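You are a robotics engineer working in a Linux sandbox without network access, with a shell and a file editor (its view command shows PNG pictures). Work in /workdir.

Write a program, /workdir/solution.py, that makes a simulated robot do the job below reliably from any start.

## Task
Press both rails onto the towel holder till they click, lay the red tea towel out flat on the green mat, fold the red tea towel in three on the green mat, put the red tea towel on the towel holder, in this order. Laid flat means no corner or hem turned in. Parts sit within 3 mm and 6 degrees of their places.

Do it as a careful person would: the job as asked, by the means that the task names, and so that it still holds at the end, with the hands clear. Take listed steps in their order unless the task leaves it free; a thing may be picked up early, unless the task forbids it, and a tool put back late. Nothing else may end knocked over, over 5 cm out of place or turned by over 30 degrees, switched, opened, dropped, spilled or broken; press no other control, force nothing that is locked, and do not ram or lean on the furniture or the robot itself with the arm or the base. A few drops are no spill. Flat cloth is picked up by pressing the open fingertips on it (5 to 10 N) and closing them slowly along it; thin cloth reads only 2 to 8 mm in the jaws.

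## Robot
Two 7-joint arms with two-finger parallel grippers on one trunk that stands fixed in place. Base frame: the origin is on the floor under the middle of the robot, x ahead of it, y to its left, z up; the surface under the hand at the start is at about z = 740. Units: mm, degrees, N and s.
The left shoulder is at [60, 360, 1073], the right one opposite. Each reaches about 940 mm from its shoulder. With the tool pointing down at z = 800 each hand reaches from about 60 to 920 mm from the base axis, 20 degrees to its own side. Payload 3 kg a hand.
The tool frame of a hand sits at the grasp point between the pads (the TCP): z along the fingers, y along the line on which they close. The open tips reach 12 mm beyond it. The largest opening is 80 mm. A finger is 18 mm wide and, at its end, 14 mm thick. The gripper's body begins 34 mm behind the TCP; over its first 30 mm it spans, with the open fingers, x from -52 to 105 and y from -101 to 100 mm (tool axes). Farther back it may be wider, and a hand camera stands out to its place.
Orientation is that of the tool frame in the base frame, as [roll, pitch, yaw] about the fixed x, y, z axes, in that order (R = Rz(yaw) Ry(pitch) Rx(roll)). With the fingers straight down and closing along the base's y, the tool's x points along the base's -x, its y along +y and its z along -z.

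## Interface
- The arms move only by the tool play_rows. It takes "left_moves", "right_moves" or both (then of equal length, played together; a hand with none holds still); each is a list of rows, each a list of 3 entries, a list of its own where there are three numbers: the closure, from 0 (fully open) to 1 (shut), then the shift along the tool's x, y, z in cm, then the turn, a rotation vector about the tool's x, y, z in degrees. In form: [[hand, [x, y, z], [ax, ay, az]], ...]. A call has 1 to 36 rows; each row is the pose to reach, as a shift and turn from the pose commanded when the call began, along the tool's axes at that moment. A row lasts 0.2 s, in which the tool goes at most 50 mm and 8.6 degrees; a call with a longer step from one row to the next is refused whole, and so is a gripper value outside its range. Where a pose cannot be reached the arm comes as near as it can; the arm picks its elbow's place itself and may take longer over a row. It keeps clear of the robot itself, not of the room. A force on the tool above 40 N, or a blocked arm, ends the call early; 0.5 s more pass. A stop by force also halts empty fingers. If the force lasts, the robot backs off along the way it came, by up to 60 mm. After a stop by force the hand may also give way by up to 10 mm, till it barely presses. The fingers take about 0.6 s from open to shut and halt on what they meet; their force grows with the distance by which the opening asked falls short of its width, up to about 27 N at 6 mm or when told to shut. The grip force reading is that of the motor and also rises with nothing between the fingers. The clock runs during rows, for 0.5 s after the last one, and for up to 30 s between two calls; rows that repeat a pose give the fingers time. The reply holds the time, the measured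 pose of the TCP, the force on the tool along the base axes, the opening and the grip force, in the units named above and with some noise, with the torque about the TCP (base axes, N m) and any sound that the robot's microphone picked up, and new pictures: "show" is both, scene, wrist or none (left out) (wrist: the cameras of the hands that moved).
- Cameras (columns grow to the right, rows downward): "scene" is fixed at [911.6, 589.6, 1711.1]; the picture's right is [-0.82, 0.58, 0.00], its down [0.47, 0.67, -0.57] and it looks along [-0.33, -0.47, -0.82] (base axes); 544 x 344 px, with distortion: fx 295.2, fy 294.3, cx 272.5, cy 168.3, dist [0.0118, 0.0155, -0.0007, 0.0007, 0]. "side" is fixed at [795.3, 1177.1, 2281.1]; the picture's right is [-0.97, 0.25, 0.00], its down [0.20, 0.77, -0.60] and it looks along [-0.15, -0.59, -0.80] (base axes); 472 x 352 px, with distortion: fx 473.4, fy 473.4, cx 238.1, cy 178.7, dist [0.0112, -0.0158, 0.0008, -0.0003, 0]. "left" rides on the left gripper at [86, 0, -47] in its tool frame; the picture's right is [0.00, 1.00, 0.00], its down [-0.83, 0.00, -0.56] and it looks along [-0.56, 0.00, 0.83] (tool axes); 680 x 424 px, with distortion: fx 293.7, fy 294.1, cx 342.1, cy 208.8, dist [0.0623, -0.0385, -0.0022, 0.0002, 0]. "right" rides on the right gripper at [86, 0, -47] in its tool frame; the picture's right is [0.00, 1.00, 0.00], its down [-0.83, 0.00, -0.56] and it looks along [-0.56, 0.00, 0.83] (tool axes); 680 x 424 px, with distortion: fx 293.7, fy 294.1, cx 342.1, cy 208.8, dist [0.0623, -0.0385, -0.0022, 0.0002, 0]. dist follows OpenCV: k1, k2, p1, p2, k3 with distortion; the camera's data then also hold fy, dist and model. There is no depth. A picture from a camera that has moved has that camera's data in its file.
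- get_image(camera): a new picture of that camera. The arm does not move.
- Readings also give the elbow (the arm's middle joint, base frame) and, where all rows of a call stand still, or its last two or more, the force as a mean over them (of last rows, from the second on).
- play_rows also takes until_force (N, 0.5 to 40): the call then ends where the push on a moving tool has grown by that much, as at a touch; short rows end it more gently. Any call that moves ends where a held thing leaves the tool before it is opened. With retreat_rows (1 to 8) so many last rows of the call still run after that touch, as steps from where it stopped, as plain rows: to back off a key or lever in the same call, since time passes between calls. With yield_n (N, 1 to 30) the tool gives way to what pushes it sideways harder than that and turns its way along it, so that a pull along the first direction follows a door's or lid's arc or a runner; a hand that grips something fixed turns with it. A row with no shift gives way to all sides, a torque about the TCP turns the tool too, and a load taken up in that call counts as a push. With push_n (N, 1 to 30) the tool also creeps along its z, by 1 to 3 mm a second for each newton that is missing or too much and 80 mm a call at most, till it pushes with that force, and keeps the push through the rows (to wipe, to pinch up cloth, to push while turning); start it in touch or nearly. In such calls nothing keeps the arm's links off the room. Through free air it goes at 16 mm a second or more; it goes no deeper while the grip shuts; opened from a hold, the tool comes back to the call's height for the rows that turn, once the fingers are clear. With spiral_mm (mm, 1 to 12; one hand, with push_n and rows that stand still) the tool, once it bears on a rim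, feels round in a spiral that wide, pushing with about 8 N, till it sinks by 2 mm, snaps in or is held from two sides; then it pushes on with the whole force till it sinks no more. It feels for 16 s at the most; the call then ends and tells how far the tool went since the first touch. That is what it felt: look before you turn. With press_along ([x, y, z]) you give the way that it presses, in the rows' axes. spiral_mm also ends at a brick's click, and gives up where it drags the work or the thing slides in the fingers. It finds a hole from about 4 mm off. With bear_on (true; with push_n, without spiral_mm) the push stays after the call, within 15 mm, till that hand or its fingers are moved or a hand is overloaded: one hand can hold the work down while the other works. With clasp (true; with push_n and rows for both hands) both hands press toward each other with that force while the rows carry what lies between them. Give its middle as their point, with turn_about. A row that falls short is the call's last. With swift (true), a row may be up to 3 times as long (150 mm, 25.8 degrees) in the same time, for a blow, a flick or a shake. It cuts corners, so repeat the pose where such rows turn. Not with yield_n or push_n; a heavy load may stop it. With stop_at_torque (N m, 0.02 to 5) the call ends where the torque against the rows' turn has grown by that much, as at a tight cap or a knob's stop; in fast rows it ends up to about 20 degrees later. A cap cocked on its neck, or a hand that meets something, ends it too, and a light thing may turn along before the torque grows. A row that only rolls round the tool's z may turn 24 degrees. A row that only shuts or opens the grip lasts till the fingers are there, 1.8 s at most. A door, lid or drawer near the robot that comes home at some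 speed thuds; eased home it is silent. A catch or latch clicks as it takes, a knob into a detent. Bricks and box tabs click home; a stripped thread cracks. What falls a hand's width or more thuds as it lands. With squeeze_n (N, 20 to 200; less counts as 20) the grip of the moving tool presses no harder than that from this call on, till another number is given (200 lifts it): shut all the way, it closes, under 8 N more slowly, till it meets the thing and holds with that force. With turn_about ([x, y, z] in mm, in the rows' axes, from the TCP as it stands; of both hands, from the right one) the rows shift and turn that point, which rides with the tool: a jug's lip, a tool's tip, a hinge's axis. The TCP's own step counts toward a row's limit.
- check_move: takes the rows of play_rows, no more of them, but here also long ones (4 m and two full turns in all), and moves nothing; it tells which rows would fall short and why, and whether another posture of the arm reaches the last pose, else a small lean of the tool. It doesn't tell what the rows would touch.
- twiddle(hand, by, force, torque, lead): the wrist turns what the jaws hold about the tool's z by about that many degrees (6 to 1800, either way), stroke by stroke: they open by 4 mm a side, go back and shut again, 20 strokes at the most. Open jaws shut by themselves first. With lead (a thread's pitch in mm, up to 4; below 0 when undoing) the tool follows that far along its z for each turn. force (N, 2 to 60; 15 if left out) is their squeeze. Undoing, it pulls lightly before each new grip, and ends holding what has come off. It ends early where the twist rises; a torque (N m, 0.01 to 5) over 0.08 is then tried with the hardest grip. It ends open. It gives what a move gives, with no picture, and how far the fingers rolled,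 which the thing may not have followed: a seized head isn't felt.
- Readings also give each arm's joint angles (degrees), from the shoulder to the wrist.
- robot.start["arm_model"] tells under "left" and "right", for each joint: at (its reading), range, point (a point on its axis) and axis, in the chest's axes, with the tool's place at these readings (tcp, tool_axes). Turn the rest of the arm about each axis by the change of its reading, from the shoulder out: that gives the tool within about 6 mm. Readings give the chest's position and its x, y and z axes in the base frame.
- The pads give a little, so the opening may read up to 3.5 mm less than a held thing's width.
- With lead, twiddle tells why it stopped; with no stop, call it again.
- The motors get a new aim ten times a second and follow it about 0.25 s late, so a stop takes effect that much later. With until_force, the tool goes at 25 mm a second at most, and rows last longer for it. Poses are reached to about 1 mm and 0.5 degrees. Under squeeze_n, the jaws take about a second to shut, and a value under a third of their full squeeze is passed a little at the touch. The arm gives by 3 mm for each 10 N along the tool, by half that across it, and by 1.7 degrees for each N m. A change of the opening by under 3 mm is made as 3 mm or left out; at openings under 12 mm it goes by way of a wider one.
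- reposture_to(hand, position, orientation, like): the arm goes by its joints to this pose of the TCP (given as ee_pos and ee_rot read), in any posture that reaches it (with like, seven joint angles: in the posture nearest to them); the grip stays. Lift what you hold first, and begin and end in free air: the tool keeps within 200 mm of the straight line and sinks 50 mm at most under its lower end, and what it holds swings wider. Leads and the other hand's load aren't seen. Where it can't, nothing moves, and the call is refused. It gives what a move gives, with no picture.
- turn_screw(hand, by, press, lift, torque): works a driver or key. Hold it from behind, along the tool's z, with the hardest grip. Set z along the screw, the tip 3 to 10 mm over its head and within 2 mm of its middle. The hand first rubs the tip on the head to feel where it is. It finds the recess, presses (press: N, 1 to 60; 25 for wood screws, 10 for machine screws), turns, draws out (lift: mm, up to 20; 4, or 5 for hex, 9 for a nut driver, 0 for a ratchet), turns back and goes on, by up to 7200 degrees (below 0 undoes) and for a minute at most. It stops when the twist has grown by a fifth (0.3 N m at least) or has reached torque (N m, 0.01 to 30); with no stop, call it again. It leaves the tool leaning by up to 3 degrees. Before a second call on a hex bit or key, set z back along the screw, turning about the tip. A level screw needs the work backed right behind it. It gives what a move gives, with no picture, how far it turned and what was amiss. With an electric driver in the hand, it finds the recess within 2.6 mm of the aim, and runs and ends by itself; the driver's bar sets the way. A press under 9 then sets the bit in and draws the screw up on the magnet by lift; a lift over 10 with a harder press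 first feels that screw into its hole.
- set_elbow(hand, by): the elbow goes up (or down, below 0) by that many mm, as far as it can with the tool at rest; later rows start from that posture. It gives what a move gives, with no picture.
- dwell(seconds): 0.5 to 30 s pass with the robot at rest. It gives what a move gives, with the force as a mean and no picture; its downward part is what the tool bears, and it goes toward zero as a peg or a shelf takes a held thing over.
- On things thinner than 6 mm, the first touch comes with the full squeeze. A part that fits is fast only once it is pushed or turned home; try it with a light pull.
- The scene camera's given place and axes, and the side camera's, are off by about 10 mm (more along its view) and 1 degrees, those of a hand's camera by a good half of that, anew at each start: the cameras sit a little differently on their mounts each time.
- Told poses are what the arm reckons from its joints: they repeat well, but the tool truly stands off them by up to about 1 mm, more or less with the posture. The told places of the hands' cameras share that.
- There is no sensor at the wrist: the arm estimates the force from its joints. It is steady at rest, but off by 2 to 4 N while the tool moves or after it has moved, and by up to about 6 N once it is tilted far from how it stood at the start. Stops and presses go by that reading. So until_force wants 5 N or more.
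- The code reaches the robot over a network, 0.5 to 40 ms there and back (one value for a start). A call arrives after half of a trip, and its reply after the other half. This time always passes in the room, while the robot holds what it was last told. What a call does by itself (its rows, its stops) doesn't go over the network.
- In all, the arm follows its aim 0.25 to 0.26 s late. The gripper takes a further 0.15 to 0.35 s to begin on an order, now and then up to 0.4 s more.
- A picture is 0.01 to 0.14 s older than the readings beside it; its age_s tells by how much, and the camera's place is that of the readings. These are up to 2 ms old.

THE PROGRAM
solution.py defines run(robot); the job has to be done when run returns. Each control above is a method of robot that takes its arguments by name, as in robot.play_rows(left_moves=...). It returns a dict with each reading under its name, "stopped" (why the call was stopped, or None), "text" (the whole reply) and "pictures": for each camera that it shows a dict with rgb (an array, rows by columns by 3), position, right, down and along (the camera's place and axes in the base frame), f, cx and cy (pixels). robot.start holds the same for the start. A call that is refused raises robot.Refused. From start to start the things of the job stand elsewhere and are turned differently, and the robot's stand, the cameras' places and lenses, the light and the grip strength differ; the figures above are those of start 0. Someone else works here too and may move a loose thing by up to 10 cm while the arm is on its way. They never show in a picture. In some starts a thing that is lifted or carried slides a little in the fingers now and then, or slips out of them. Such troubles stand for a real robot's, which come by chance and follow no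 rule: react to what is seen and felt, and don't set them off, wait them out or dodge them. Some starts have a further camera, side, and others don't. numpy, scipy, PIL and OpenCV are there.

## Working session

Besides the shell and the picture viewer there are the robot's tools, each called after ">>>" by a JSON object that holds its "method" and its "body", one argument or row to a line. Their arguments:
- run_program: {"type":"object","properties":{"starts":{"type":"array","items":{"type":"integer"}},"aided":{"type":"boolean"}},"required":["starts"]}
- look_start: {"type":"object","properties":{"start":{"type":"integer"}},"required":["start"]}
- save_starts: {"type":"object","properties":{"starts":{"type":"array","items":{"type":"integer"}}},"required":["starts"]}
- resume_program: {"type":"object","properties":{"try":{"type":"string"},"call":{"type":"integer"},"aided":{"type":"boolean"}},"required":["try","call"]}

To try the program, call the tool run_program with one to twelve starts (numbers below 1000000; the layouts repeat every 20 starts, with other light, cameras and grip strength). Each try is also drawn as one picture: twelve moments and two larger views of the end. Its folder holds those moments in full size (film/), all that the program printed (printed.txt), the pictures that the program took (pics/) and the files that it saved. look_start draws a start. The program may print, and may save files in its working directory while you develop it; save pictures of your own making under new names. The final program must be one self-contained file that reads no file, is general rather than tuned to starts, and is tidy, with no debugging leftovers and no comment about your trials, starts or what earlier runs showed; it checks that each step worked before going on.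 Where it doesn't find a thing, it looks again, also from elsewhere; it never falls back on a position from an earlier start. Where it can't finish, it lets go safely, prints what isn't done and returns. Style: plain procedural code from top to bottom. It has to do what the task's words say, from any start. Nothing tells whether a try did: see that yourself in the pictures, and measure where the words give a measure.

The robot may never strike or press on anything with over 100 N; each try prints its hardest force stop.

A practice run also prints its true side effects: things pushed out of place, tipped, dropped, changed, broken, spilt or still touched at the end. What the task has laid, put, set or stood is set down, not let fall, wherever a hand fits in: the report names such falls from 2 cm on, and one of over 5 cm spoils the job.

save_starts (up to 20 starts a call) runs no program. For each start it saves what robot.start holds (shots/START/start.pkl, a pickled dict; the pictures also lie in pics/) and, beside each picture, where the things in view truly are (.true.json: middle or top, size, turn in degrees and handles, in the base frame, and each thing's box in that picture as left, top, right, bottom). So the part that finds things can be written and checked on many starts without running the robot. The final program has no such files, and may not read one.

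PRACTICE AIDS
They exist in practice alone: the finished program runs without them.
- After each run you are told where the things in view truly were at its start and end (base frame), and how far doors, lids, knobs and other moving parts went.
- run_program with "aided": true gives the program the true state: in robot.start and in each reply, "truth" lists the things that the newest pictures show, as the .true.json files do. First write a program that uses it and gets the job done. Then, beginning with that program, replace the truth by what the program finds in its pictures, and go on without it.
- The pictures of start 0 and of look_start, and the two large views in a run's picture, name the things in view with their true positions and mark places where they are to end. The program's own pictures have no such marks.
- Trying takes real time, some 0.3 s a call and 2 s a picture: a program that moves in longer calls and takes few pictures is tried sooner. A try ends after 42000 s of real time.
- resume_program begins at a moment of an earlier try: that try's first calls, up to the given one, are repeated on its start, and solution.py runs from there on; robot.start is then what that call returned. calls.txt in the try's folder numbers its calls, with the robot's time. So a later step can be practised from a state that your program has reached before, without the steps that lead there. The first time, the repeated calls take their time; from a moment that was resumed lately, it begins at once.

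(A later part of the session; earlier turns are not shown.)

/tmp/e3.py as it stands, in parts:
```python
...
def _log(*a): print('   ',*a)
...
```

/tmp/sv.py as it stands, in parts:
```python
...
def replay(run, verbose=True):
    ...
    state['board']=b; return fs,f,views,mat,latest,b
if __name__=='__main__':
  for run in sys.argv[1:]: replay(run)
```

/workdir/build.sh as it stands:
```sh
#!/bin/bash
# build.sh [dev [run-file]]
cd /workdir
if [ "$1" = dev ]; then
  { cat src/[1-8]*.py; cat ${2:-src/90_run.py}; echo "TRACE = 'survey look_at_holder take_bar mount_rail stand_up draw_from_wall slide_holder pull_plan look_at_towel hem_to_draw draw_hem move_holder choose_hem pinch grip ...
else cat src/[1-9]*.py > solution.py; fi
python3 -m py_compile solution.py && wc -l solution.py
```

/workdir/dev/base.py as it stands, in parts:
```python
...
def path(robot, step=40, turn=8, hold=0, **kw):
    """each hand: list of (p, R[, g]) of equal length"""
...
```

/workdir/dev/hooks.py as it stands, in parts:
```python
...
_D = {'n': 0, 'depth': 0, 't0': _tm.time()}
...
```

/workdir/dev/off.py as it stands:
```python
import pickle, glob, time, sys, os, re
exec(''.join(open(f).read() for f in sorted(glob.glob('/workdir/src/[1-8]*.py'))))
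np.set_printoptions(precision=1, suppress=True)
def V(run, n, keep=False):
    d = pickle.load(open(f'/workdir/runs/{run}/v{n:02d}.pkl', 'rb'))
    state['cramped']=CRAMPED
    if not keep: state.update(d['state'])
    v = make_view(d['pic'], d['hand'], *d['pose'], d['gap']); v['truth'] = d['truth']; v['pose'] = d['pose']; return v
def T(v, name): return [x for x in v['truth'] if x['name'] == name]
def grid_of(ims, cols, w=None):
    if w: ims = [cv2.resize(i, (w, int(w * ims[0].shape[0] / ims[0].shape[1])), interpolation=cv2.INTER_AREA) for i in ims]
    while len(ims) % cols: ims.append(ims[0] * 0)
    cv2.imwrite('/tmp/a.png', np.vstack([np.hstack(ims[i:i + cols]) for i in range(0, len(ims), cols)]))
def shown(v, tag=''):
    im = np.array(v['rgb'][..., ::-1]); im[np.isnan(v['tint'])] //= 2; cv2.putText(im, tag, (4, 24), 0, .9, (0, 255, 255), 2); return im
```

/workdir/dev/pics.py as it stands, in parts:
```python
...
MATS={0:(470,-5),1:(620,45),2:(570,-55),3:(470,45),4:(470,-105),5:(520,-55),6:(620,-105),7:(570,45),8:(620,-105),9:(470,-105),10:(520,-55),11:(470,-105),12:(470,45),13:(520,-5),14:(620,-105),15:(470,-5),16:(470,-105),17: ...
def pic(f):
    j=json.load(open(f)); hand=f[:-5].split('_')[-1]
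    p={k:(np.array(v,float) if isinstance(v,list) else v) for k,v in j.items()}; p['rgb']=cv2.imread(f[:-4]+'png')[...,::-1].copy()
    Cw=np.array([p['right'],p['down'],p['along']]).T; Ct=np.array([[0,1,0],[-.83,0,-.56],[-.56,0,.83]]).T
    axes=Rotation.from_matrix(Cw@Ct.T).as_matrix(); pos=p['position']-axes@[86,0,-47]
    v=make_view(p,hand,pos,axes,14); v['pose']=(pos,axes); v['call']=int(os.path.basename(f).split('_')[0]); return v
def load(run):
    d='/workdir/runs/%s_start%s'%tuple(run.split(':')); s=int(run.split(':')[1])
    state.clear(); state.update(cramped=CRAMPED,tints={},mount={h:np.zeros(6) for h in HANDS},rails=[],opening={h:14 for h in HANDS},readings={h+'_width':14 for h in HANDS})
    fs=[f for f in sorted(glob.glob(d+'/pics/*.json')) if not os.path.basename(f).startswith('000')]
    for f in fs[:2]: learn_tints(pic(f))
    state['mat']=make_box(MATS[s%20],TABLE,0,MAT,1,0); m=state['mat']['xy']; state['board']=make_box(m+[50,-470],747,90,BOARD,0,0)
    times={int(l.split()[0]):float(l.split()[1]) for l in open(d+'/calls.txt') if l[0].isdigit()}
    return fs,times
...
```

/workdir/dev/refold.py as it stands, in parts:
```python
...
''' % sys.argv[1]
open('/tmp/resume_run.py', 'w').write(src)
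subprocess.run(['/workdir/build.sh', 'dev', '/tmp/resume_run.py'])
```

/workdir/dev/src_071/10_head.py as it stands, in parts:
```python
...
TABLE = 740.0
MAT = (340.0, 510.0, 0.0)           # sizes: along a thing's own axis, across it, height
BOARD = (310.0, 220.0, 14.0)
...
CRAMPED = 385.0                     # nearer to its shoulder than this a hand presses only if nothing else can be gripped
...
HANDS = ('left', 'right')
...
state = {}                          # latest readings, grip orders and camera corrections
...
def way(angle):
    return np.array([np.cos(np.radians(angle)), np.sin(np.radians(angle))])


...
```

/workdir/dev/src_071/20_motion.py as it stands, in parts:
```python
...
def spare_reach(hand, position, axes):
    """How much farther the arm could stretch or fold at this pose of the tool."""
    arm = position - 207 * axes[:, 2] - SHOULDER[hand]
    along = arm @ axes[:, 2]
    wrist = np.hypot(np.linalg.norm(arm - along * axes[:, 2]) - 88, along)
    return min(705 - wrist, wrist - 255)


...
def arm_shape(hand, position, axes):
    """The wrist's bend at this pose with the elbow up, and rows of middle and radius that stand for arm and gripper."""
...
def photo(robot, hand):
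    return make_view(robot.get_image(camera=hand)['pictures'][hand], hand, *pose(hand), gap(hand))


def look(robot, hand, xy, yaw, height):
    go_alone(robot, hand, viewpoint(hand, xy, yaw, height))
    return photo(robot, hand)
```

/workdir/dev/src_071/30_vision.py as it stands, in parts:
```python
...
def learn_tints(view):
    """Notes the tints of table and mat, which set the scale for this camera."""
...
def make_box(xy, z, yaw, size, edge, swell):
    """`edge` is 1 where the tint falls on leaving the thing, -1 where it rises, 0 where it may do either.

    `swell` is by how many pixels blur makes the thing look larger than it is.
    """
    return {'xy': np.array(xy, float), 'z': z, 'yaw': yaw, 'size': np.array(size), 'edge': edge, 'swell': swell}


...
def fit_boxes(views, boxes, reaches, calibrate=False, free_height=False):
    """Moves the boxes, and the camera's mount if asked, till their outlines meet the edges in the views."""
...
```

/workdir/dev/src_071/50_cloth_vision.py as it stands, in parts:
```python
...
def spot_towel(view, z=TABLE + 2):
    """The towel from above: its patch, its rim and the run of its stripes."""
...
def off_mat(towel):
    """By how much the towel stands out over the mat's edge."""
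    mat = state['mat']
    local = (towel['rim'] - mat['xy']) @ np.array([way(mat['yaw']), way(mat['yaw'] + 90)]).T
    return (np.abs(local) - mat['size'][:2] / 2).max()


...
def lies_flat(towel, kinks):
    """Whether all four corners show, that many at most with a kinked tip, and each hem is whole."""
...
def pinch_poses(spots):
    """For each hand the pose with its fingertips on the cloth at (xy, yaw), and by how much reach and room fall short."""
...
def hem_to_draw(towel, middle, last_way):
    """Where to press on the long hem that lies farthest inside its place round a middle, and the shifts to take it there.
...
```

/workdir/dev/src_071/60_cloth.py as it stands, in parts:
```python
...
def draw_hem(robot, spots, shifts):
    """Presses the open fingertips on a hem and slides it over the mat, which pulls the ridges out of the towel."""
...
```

View /tmp/a.png

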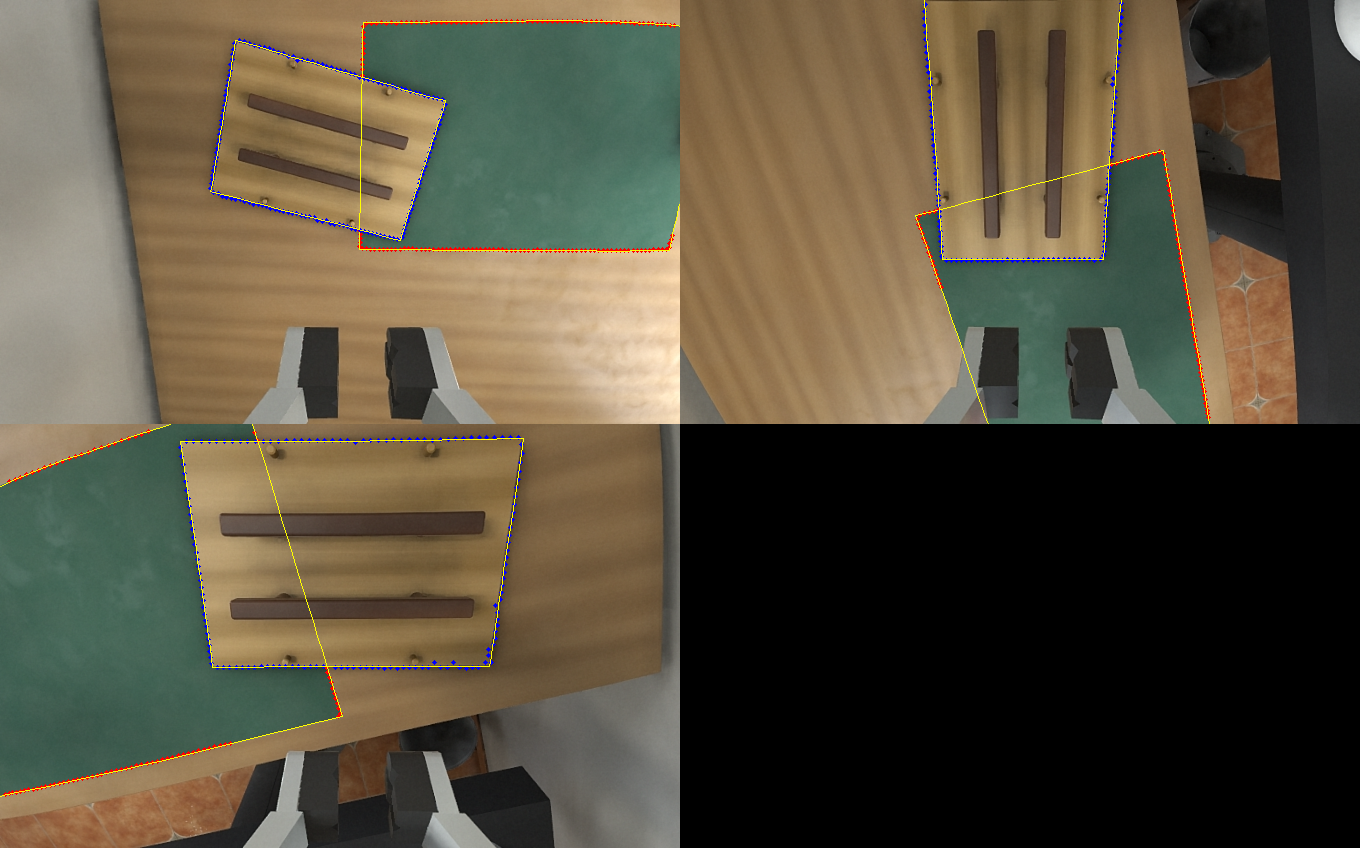

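```bash
cd /workdir; cat > /tmp/sv3.py <<'E'
exec(open('/tmp/sv.py').read().split("if __name__=='__main__':\n  for")[0])
for run in sys.argv[1:]:
    fs,f,views,mat,latest,b=replay(run,False); m=dict(mat); fit_boxes(views['left'],[m],(16,8,4),calibrate=True); T=MATS[int(run.split(':')[1])%20]
    print(run,'right mat err',mat['xy']-T,'%.1f'%mat['yaw'],'| left',m['xy']-T,'%.1f'%m['yaw'],state['mount']['left'],flush=True)
E
python3 /tmp/sv3.py $(for i in 172 173 174 175 176 177 178 179 180 181 182 189; do echo 071:$i; done) 059:168 059:171 & python3 dev/pics.py 071:175 0 140 10 4.3; cp /tmp/a.png /tmp/b.png; python3 dev/pics.py 071:178 0 140 10 4.3; wait
```

```text
071:172 right mat err [-4.3 -0.2] 0.6 | left [ 1.4 -1.4] 0.4 [ 4.9  0.4  0.6  0.3 -0.4  1.1]
071:173 right mat err [-10.7  -1.2] 1.9 | left [ 1.8 -1.3] 0.6 [4.1 5.8 9.  0.1 0.8 1.2]
071:174 right mat err [-2.1  1.5] -0.1 | left [0.7 2.5] 0.2 [ 2.9 -2.8  8.6 -0.4  0.1  0.4]
071:175 right mat err [-0.5 -0.8] -0.0 | left [ 1.3 -1.1] 0.2 [-4.4  6.6 -9.  -0.5 -0.1  1.2]
071:176 right mat err [-1.1  1.5] 0.3 | left [3.1 0.5] 0.2 [ 0.4  0.   6.2 -0.  -0.5 -0.1]
071:177 right mat err [-0.2 -0.4] 0.0 | left [1.1 1.1] 0.1 [ 3.  -4.2  9.8 -0.5 -0.5  0.2]
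071:178 right mat err [-2.7  0.2] 0.3 | left [ 2.8 -1. ] 0.2 [-6.5  1.4  2.5  0.1 -0.4  0.3]
071:179 right mat err [-1.2  0. ] 0.2 | left [-1.2 -1. ] 0.2 [ 2.9  1.   2.7 -0.4  0.4  0.6]
071:180 right mat err [-2.2 -0.7] 0.5 | left [-0.7 -2.4] -0.5 [ 1.5  4.4  4.5  0.3 -0.6 -0.3]
071:181 right mat err [-0.2  0.1] 0.1 | left [ 1.5 -0.5] 0.8 [-5.8 -1.6 -1.  -0.6 -0.6  1.1]
071:182 right mat err [ 1.1 -0.5] 0.1 | left [-0.2 -1.7] 0.1 [-2.3  2.6 24.2  0.1  0.4 -0.5]
071:189 right mat err [-0.4  1.6] 0.3 | left [0.8 1.4] 0.1 [-7.7 -3.2  5.8  0.5 -0.2 -0.1]
059:168 right mat err [-0.9  1.2] -0.0 | left [-2.3  1.4] 0.0 [ 1.1  4.7  2.8 -0.   0.7  0.6]
059:171 right mat err [-1.3  0.9] 0.1 | left [-0.9  0.4] 0.1 [-7.1 -1.8 -6.7  0.3 -0.6  0.2]
114
114
```

View /tmp/b.png

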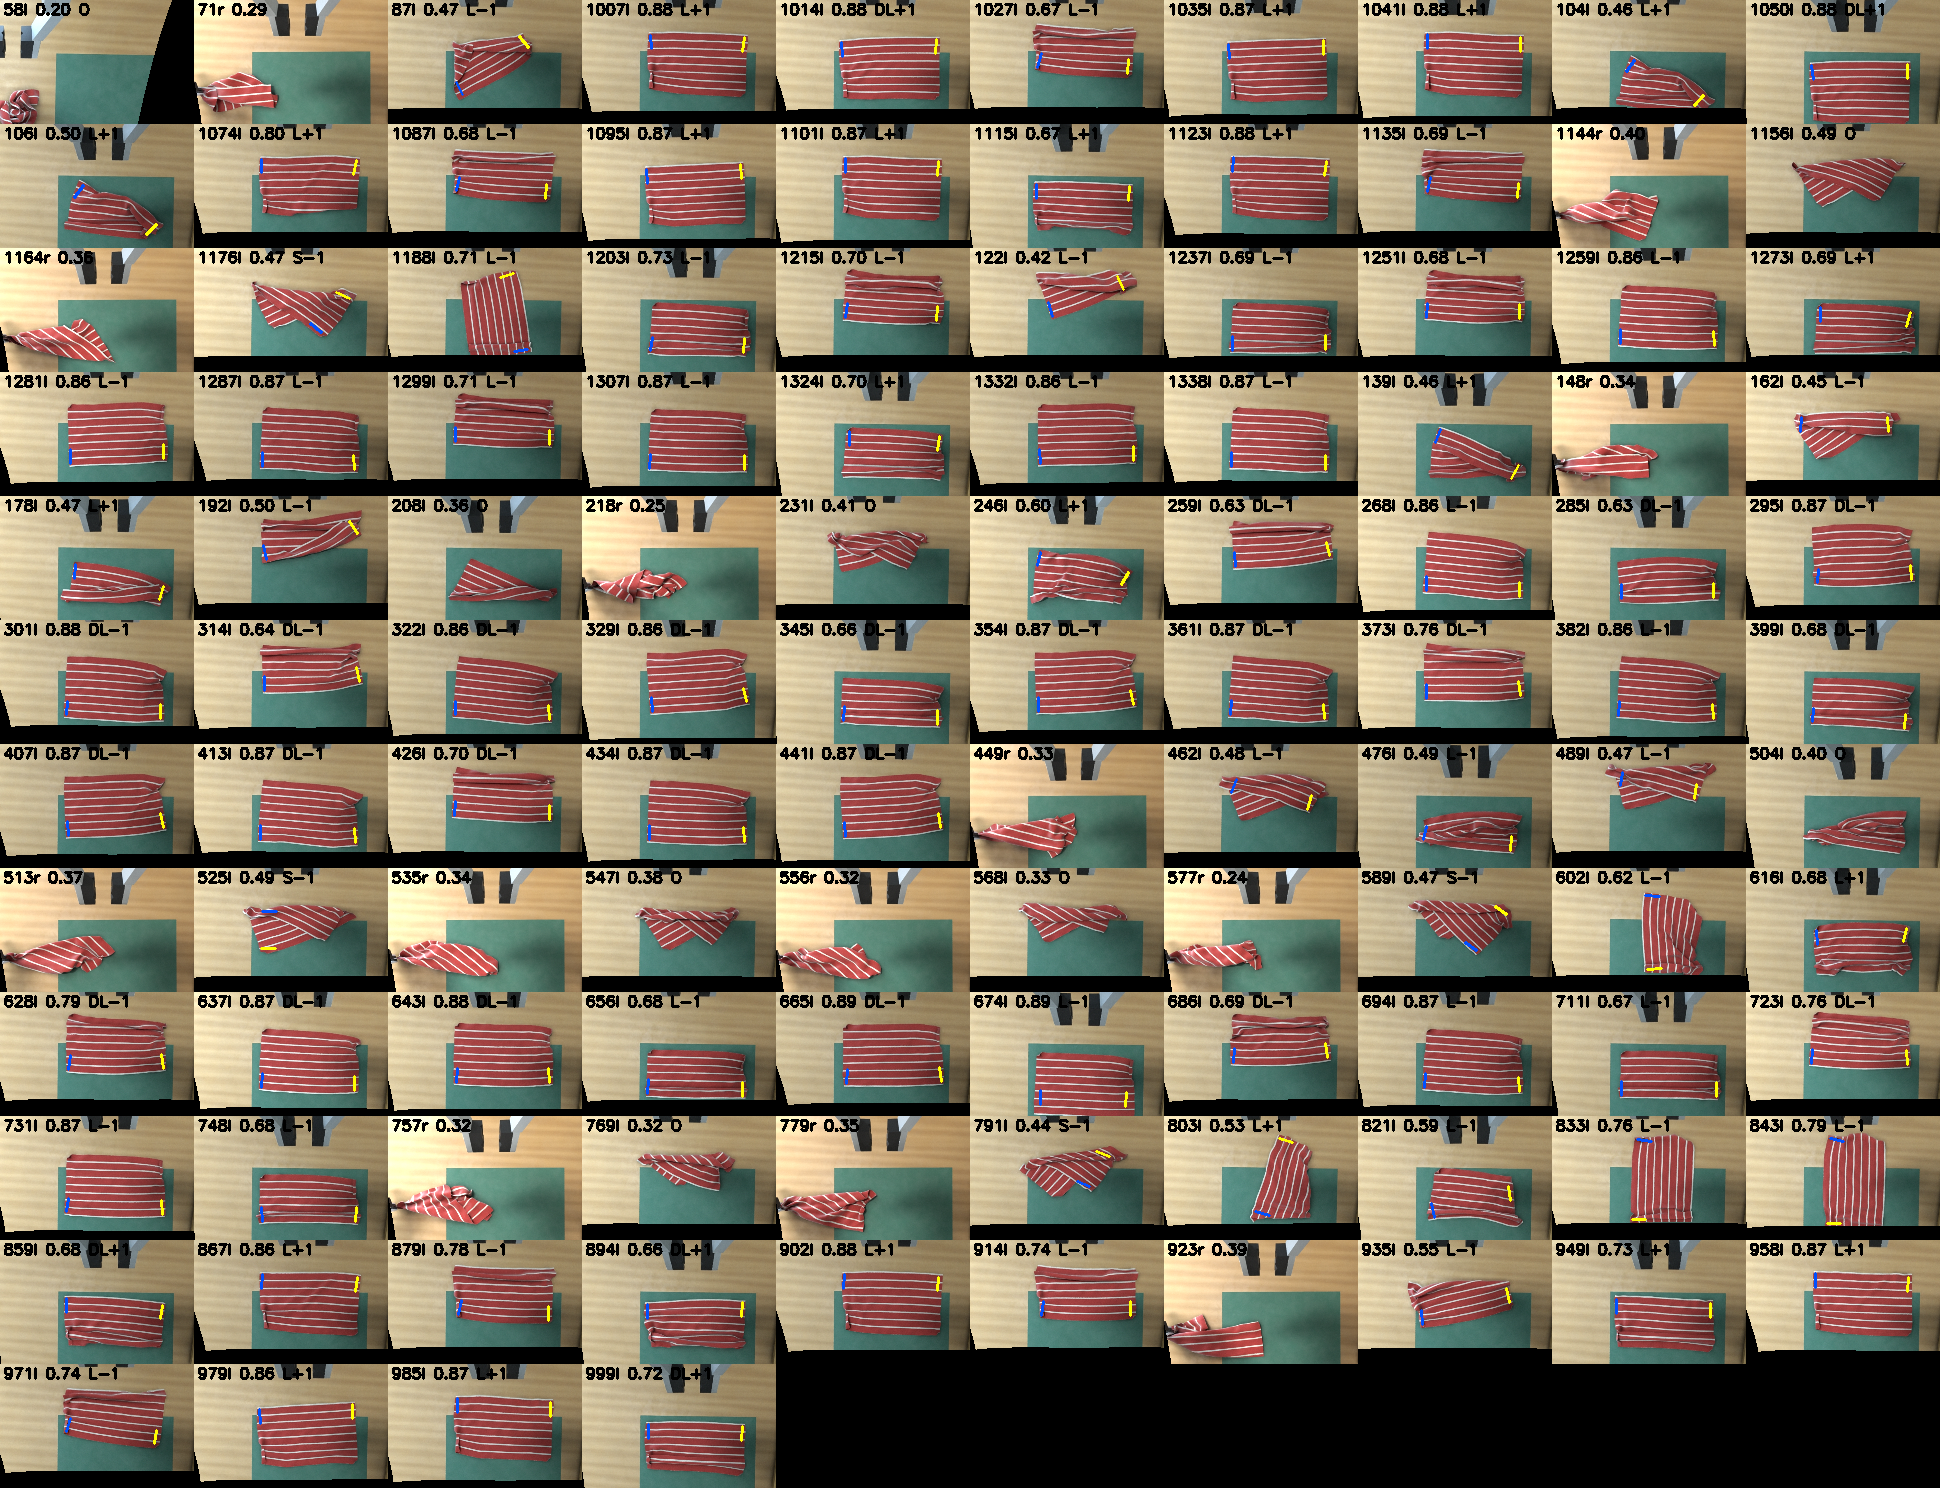

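View /tmp/a.png

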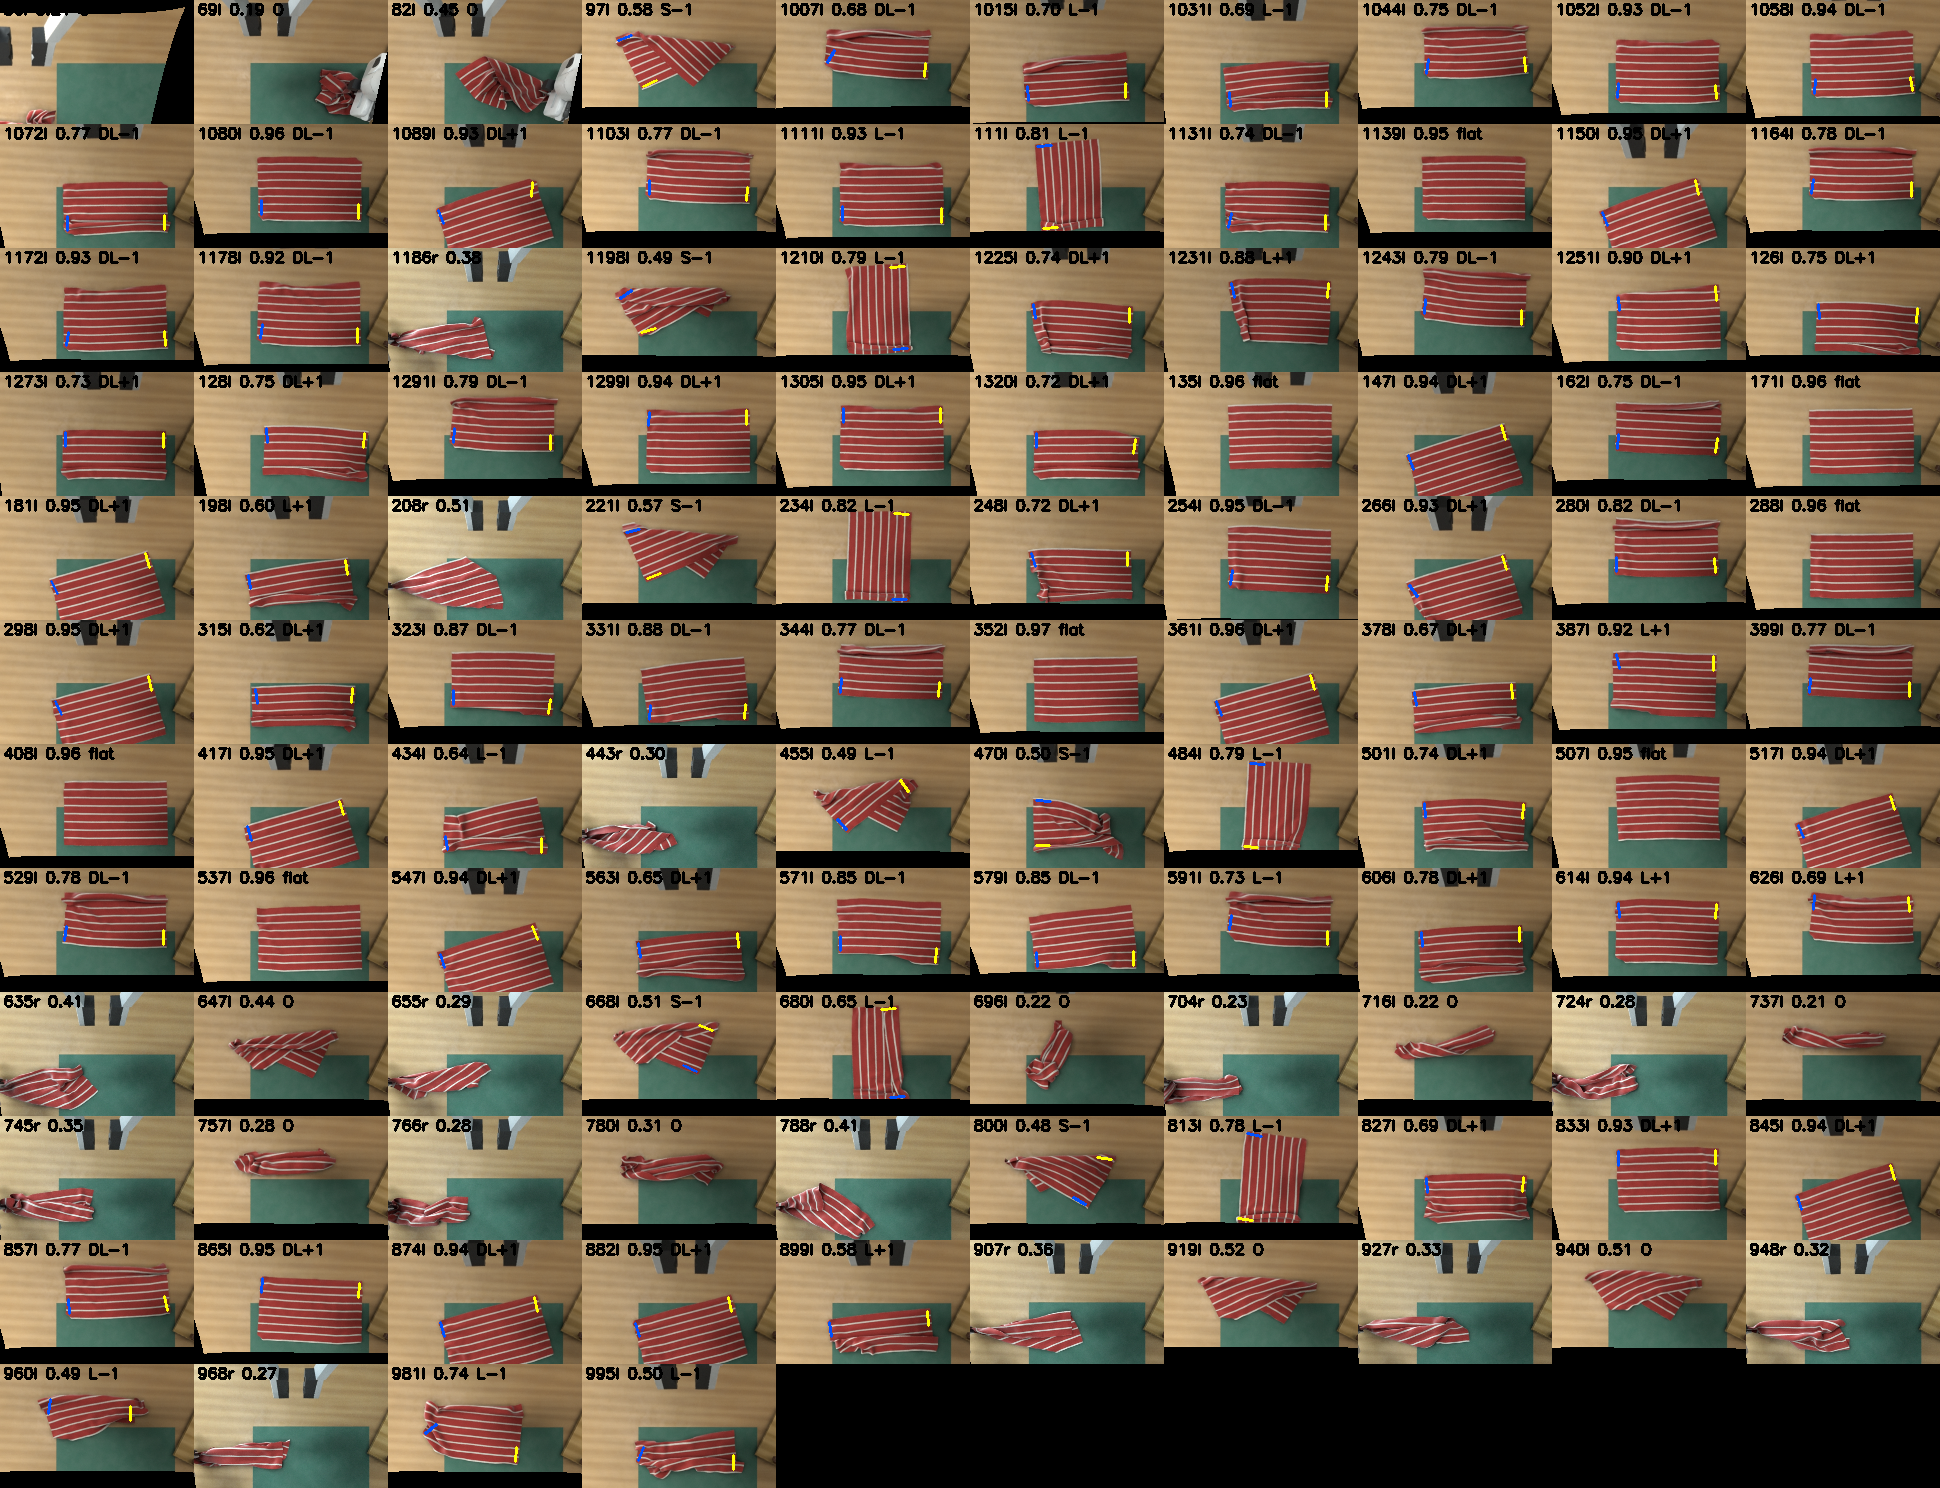

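```bash
cd /workdir; cat /tmp/c.py; python3 /tmp/c.py 071:175/268 071:175/407 071:175/643 071:175/902 071:175/1041 071:175/1287; python3 - <<'E'
import glob,os
for s,ns in ((178,(135,147)),(175,(246,259,268,285,295,301))):
    d='/workdir/runs/071_start%d'%s
    fs=[os.path.basename(f) for f in sorted(glob.glob(d+'/pics/*.png'),key=lambda f:int(os.path.basename(f).split('_')[0])) if not os.path.basename(f).startswith('000')]
    calls=[l.split()[:2] for l in open(d+'/calls.txt') if 'get_image' in l]
    print([(f,c) for f,c in zip(fs,calls) if int(f.split('_')[0]) in ns])
E
sed -n 105,125p runs/071_start178/calls.txt | tr '\n' ';'
```

```text
exec(open('/workdir/dev/pics.py').read().split("if __name__")[0])
ims=[]
for a in sys.argv[1:]:
    run,calls=a.split('/'); fs,times=load(run)
    for c in calls.split(','):
        f=[f for f in fs if int(os.path.basename(f).split('_')[0])==int(c)][0]
        v=pic(f); t=spot_towel(v); cs=true_corners(t); ends=hem_ends(t,cs,-1)+hem_ends(t,cs,1); m=t['xy']
        im=planrgb(v,m-[165,250],m+[165,250],0.8)[:410,:620].copy()
        spans = sorted(np.linalg.norm(a['xy'] - b['xy']) for a, b in itertools.combinations(ends, 2))
        cv2.putText(im,'%s %d %.2f %s %s %d %d'%(run,v['call'],t['opened'],[int(e['misfit']) for e in ends],[int(is_whole(t,e)) for e in ends],spans[0],spans[2]),(3,14),0,.5,(0,0,0),2); ims.append(im)
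grid_of(ims,3)
[('135_left.png', ['107', '262.7']), ('147_left.png', ['118', '288.0'])]
[('246_left.png', ['205', '479.5']), ('259_left.png', ['217', '510.5']), ('268_left.png', ['225', '525.4']), ('285_left.png', ['241', '565.8']), ('295_left.png', ['250', '582.1']), ('301_left.png', ['256', '594.2'])]
105 259.4 s play_rows;106 262.7 s play_rows;107 262.7 s get_image;108 265.5 s play_rows;109 267.1 s play_rows;110 268.8 s play_rows;111 276.1 s play_rows;112 278.6 s play_rows;113 279.6 s play_rows;114 282.5 s reposture_to;115 286.8 s play_rows;116 286.8 s get_image;117 288.0 s play_rows;118 288.0 s get_image;119 292.3 s play_rows;120 293.9 s play_rows;121 295.6 s play_rows;122 306.9 s play_rows;123 307.8 s play_rows;124 310.8 s play_rows;125 312.5 s play_rows;
```

View /tmp/a.png

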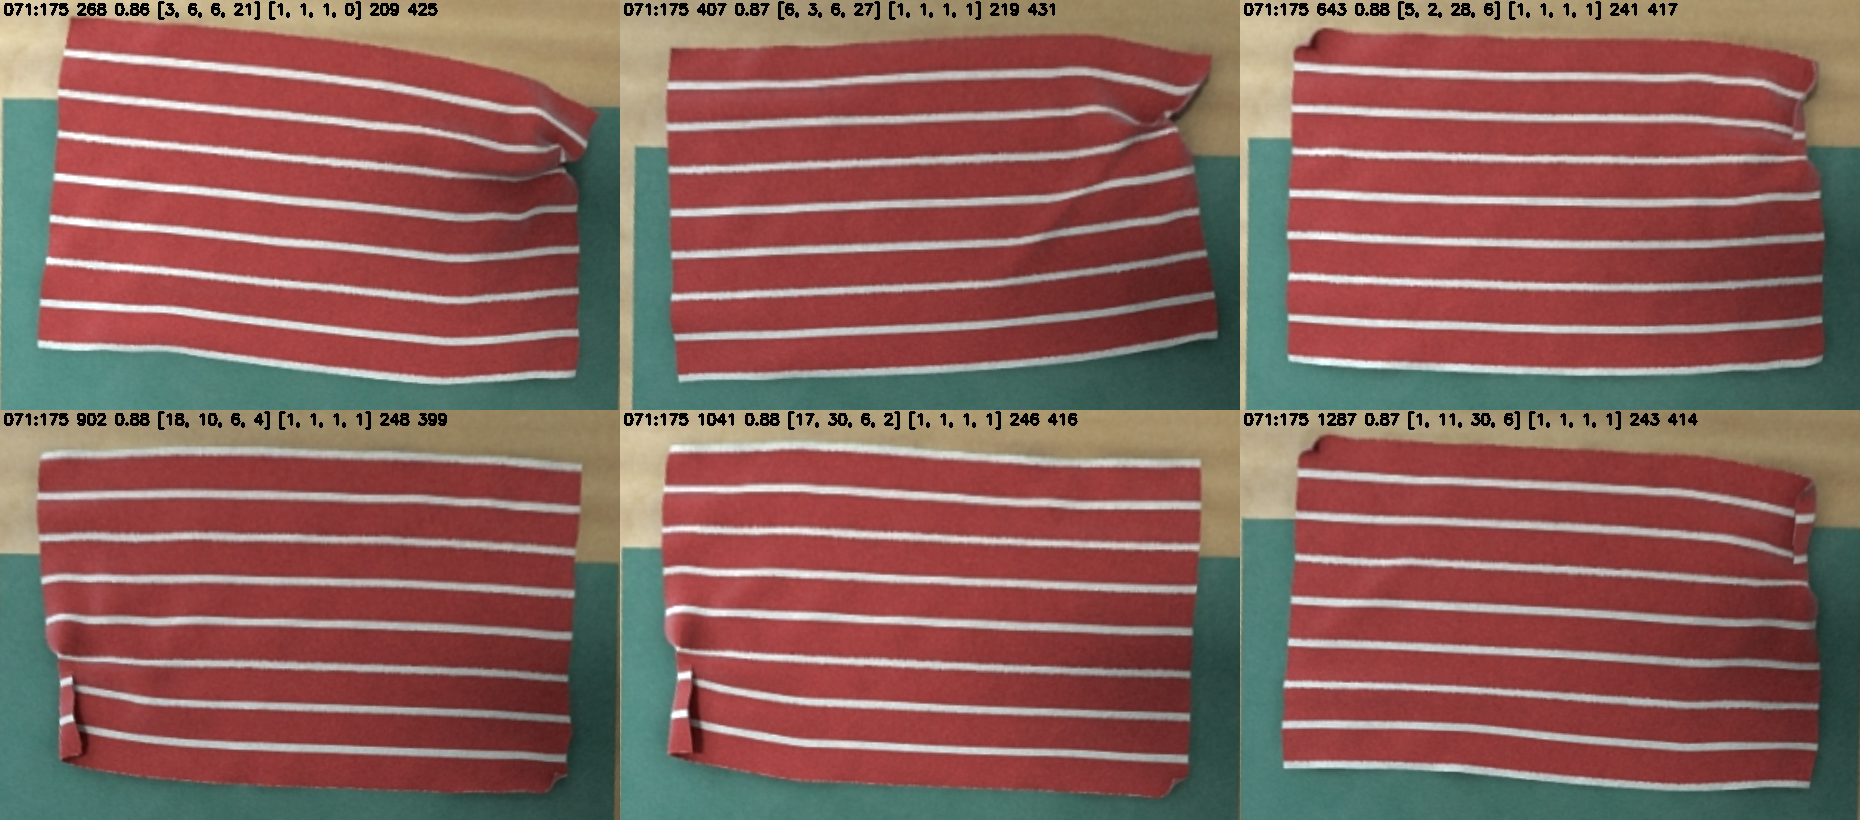

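```bash
cd /workdir; cat > /tmp/d.py <<'E'
exec(open('/workdir/dev/pics.py').read().split("if __name__")[0])
fs,times=load('071:178'); state['board']=make_box((440,-560),747,65,BOARD,0,0)
state['rails']=[]
t=spot_towel(pic('/workdir/runs/071_start178/pics/135_left.json'))
spots,shifts=hem_to_draw(t,state['mat']['xy'],0); print(spots,shifts)
lasts,miss=pinch_poses({h:(xy+shifts[h],yaw) for h,(xy,yaw) in spots.items()})
for h,(p,a) in lasts.items(): print(h,p,a[:,2],spare_reach(h,p,a),arm_shape(h,p,a)[0],arm_shape(h,p,a)[1][0])
print(miss)
E
python3 /tmp/d.py; cat runs/058_start158/log.txt | head -40; cat runs/058_start158/joints.txt | head -20
cat > dev/redraw.py <<'E'
# redraw.py BODYFILE : dev build that resumes with the towel lying on the table
import sys, subprocess
src = '''
LIMIT = 900
def run(robot):
    state.update(readings=robot.start, opening={'left': 14, 'right': 14}, clicks=0, clicked=set(), popped=False, cramped=CRAMPED, rails=[], tints={}, mount={h: np.zeros(6) for h in HANDS})
    T = {t['name']: t for t in robot.get_image(camera='scene')['truth']}
    state['mat'] = make_box(T['green mat']['top'][:2], TABLE, 0, MAT, 1, 0); middle = state['mat']['xy']
    H = T['towel holder']; B = state['board'] = make_box((H.get('top') or H['centre'])[:2], 747, H['yaw'] + 90, BOARD, 0, 0)
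    state['rails'] = [dict(xy=B['xy'] + s * 100 * way(B['yaw'] + 90), yaw=B['yaw']) for s in (1, -1)]
    v = photo(robot, 'left'); learn_tints(v); state['tints']['right'] = state['tints']['left']; towel = spot_towel(v)
    def see(tag, xy):
        v = look(robot, 'left', xy, 0, 470); t = spot_towel(v); _D['p'] = _D.get('p', 0) + 1
        tag += ' open %.2f flat %s off %d' % (t['opened'], lies_flat(t, 0), off_mat(t)); _log('SNAP', tag)
        im = np.asarray(v['rgb']).astype(np.uint8)[..., ::-1].copy(); cv2.putText(im, tag, (4, 22), 0, .6, (0, 0, 0), 2); cv2.imwrite('p%02d.png' % _D['p'], im)
        return t
''' + ''.join('    ' + l for l in open(sys.argv[1]))
open('/tmp/resume_run.py', 'w').write(src)
subprocess.run(['/workdir/build.sh', 'dev', '/tmp/resume_run.py'])
E
cat > /tmp/body1.py <<'E'
draw_hem(robot, *hem_to_draw(towel, middle, 0))
see('drawn', middle)
E
python3 dev/redraw.py /tmp/body1.py
```

```text
{'left': (array([458.5, 101.2]), 0.6174663784548642), 'right': (array([ 463.6, -210.3]), 0.6174663784548642)} {'left': array([-168.3,   -0.4]), 'right': array([-173. ,   -0.5])}
left [293.2 100.8 757.9] [-0.3 -0.  -1. ] 60.51456628016888 17.948861449085225 [ 190.5  241.1 1348.3   70. ]
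right [ 294.6 -210.8  758.4] [-0.3 -0.  -0.9] 17.888004757655608 21.305599513116057 [ 200.1 -291.  1360.3   70. ]
0
   0.0    0 > do_job ()
   0.0    0   > survey ()
   2.0    1     photo v01 left call 2 0.23 [[337, 285, 741], [379, 213, 784], [225, 312, 743], [327, 470, 745]]
   2.0    2     photo v02 right call 3 0.23 [[337, 285, 741], [379, 213, 784], [225, 312, 743], [327, 470, 745]]
   5.7    5     photo v03 left call 5 0.23 [[337, 285, 741], [379, 213, 784], [225, 312, 743], [327, 470, 745]]
   5.7    6     photo v04 right call 6 0.23 [[337, 285, 741], [379, 213, 784], [225, 312, 743], [327, 470, 745]]
   9.7    9     photo v05 left call 8 0.23 [[337, 285, 741], [379, 213, 784], [225, 312, 743], [327, 470, 745]]
   9.7    9     photo v06 right call 9 0.23 [[337, 285, 741], [379, 213, 784], [225, 312, 743], [327, 470, 745]]
   9.7   10   < survey True w 14.6 14.6
  16.8   20   ! call 12 {'until_force': 5} l [356.9, 174.1, 753.3] F[-0.5, 0.6, 4.2] w59.6 miss 2 stopped in row 8 (left hand): the force on the tool changed by as much as was asked; the c []
  18.7   24   ! call 13 {'push_n': 8} l [356.3, 173.6, 753.3] F[-0.6, -1.6, 8.4] w47.2 miss 1  []
  18.7   24   TRIAL A dist 348 pre -4.1 F 4.2 post -4.1 F 8.4 
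  30.4   33   ! call 22 {'push_n': 8} l [362.4, 190.4, 753.9] F[0.4, 0.8, 0.4] w47.6 miss 1 stopped in row 5 (left hand): the force on the tool passed its limit at 59 N (the readings []
  30.4   33   TRIAL B dist 346 pre -3.9 F 6.3 post -4.0 F 0.4 stopped in row 5 (left hand): the force on the tool passed its limit at 59 N (the readings
  38.9   40   ! call 26 {'until_force': 5} l [358.0, 166.2, 753.2] F[-1.9, 0.4, 1.0] w59.6 miss 2 stopped in row 8 (left hand): the force on the tool changed by as much as was asked; the c []
  40.8   42   ! call 27 {'push_n': 8} l [358.1, 166.0, 753.2] F[-3.7, 0.7, 7.1] w48.2 miss 0  []
  40.8   42   TRIAL A dist 353 pre -4.2 F 1.0 post -4.2 F 7.1 
  49.6   56   ! call 34 {'push_n': 8} l [354.5, 184.1, 755.2] F[-0.7, 0.1, 1.3] w47.5 miss 1  []
  49.6   56   TRIAL B dist 340 pre -2.6 F 3.2 post -2.2 F 1.3 
  56.1   67   ! call 38 {'until_force': 5} l [355.7, 183.6, 755.2] F[-0.5, -0.5, 0.1] w59.5 miss 4 stopped in row 7 (left hand): the force on the tool changed by as much as was asked; the c []
  57.9   71   ! call 39 {'push_n': 8} l [356.5, 184.2, 754.4] F[0.3, 0.5, 0.8] w59.8 miss 1 stopped in row 5 (left hand): the force on the tool passed its limit at 47 N (the readings []
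  57.9   71   TRIAL A dist 341 pre -2.2 F 0.1 post -3.0 F 0.8 stopped in row 5 (left hand): the force on the tool passed its limit at 47 N (the readings
  70.5   82   ! call 49 {'push_n': 8} l [377.6, 172.2, 753.8] F[-1.2, -0.6, 6.3] w47.6 miss 1  []
  70.5   82   TRIAL B dist 367 pre -4.1 F 6.8 post -4.1 F 6.3 
  78.7   91   ! call 53 {'until_force': 5} l [377.8, 168.6, 753.5] F[-0.9, 0.4, 1.0] w59.6 miss 2 stopped in row 7 (left hand): the force on the tool changed by as much as was asked; the c []
  80.4   95   ! call 54 {'push_n': 8} l [376.7, 167.1, 753.2] F[-2.0, -2.6, 6.1] w49.0 miss 2  []
  80.4   95   TRIAL A dist 368 pre -3.9 F 1.0 post -4.2 F 6.1 
  92.9  105   ! call 64 {'push_n': 8} l [383.0, 190.2, 753.8] F[-0.8, -0.9, 8.7] w48.3 miss 0  []
  92.9  105   TRIAL B dist 363 pre -4.1 F 6.6 post -4.1 F 8.7 
 101.4  115   ! call 68 {'until_force': 5} l [350.2, 164.5, 753.4] F[-0.4, 0.7, 1.3] w60.3 miss 2 stopped in row 8 (left hand): the force on the tool changed by as much as was asked; the c []
 103.2  118   ! call 69 {'push_n': 8} l [348.9, 163.3, 753.4] F[-0.9, -2.5, 5.6] w48.9 miss 2  []
 103.2  118   TRIAL A dist 347 pre -4.0 F 1.3 post -4.0 F 5.6 
 115.5  127   ! call 79 {'push_n': 8} l [333.0, 141.7, 754.0] F[-0.9, 0.3, -0.3] w47.7 miss 0 stopped in row 5 (left hand): the force on the tool passed its limit at 40 N (the readings []
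 115.5  127   TRIAL B dist 347 pre -3.9 F 7.5 post -3.9 F -0.3 stopped in row 5 (left hand): the force on the tool passed its limit at 40 N (the readings
 124.2  133   ! call 83 {'until_force': 5} l [377.3, 136.6, 752.7] F[-0.1, 1.3, 0.4] w59.8 miss 2 stopped in row 9 (left hand): the force on the tool changed by as much as was asked; the c []
 126.2  134   ! call 84 {'push_n': 8} l [377.3, 136.5, 752.6] F[-1.6, 2.0, 6.9] w47.6 miss 0  []
 126.2  134   TRIAL A dist 386 pre -4.0 F 0.4 post -4.1 F 6.9 
 138.8  142   ! call 94 {'push_n': 8} l [383.8, 150.0, 753.2] F[-2.2, 0.2, 7.8] w48.2 miss 1  []
 138.8  142   TRIAL B dist 385 pre -4.2 F 3.1 post -4.2 F 7.8 
 145.7  152   ! call 98 {'until_force': 5} l [358.6, 195.3, 754.0] F[-0.1, 0.8, -0.2] w59.6 miss 2 stopped in row 8 (left hand): the force on the tool changed by as much as was asked; the c []
1 l [581, 280, 1143] yaw 0 tilt 22 q [9, 10, -2, 93, 3, 100, 7] elbow [192, 341, 1371] w 14.6
1 r [581, -280, 1143] yaw 0 tilt 22 q [4, 9, 4, 94, 2, 100, 8] elbow [192, -345, 1372] w 14.6
4 l [419, 67, 984] yaw -85 tilt 22 q [27, 2, 18, 128, -16, 69, -32] elbow [128, 297, 1386] w 14.6
4 r [480, -331, 1064] yaw 60 tilt 23 q [6, -12, 5, 132, -17, 76, -43] elbow [72, -351, 1399] w 14.6
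7 l [464, 163, 983] yaw 35 tilt 23 q [14, -2, 5, 134, 21, 64, 43] elbow [125, 336, 1392] w 14.6
7 r [446, -380, 1006] yaw -210 tilt 11 q [18, -30, -21, 159, -24, 41, -135] elbow [-17, -415, 1386] w 14.6
10 l [357, 175, 852] yaw -25 tilt 9 q [21, -2, 11, 159, 3, 33, 4] elbow [119, 320, 1392] w 59.6
11 l [358, 174, 757] yaw -24 tilt 10 q [23, 18, 7, 156, -6, 16, 11] elbow [218, 283, 1348] w 59.6
12 l [357, 174, 753] yaw -25 tilt 10 q [22, 19, 8, 155, -6, 16, 10] elbow [222, 282, 1346] w 59.6
13 l [356, 174, 753] yaw -25 tilt 9 q [22, 19, 8, 156, -6, 15, 10] elbow [222, 282, 1346] w 47.2
14 l [356, 174, 831] yaw -25 tilt 9 q [19, 2, 12, 159, 1, 29, 5] elbow [142, 313, 1386] w 47.7
15 l [364, 190, 853] yaw -89 tilt 15 q [19, -2, 13, 159, -22, 33, -38] elbow [117, 321, 1392] w 59.6
16 l [363, 191, 758] yaw -89 tilt 15 q [21, 18, 6, 154, -46, 21, -18] elbow [221, 289, 1348] w 59.6
17 l [363, 190, 756] yaw -90 tilt 14 q [21, 18, 6, 154, -47, 21, -18] elbow [222, 288, 1347] w 59.6
18 l [363, 190, 755] yaw -89 tilt 15 q [22, 18, 5, 154, -48, 21, -16] elbow [223, 287, 1347] w 59.6
19 l [364, 190, 754] yaw -89 tilt 14 q [21, 19, 6, 154, -47, 21, -17] elbow [224, 287, 1346] w 59.6
20 l [363, 190, 755] yaw -89 tilt 14 q [21, 19, 6, 154, -47, 21, -18] elbow [224, 288, 1346] w 59.6
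21 l [364, 190, 754] yaw -90 tilt 15 q [22, 19, 5, 154, -48, 21, -17] elbow [224, 286, 1345] w 59.6
22 l [362, 190, 754] yaw -90 tilt 14 q [21, 19, 6, 154, -47, 21, -18] elbow [225, 287, 1346] w 47.6
23 l [362, 191, 833] yaw -90 tilt 14 q [17, 1, 14, 159, -26, 30, -35] elbow [138, 315, 1387] w 47.6
1625 solution.py
```

>>> {"method": "resume_program", "body": {
  "try": "071_start178",
  "call": 107,
  "aided": true
}}

```text
start 178: the program ran to its end; ended at 284 s after 11 calls; force stops 0; side effects: none; picture: runs/072_start178/film.png
truly, at the start (base frame, mm): towel holder middle [449.0, -381.0, 754.0], turned -29.0 degrees; side rail middle [480.0, -398.0, 778.0], turned -29.0 degrees; side rail middle [417.0, -363.0, 778.0], turned -29.0 degrees; red tea towel middle [305.0, 309.0, 763.0], its own corners [[337.0, 285.0, 741.0], [379.0, 213.0, 784.0], [225.0, 311.0, 743.0], [327.0, 470.0, 745.0]], 23% lying open; green mat top [420.0, -55.0, 740.0], turned -90.0 degrees; towel holder top [449.0, -381.0, 754.0], turned -29.0 degrees
truly, at the end (base frame, mm): towel holder middle [501.0, -484.0, 754.0], turned -26.0 degrees; side rail middle [590.0, -529.0, 778.0], turned -26.0 degrees; side rail middle [411.0, -440.0, 778.0], turned -26.0 degrees; red tea towel middle [451.0, -21.0, 742.0], its own corners [[512.0, 230.0, 744.0], [264.0, 150.0, 741.0], [390.0, -271.0, 741.0], [645.0, -191.0, 744.0]], 99% lying open; green mat top [420.0, -55.0, 740.0], turned -90.0 degrees; towel holder top [501.0, -484.0, 754.0], turned -26.0 degrees
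```

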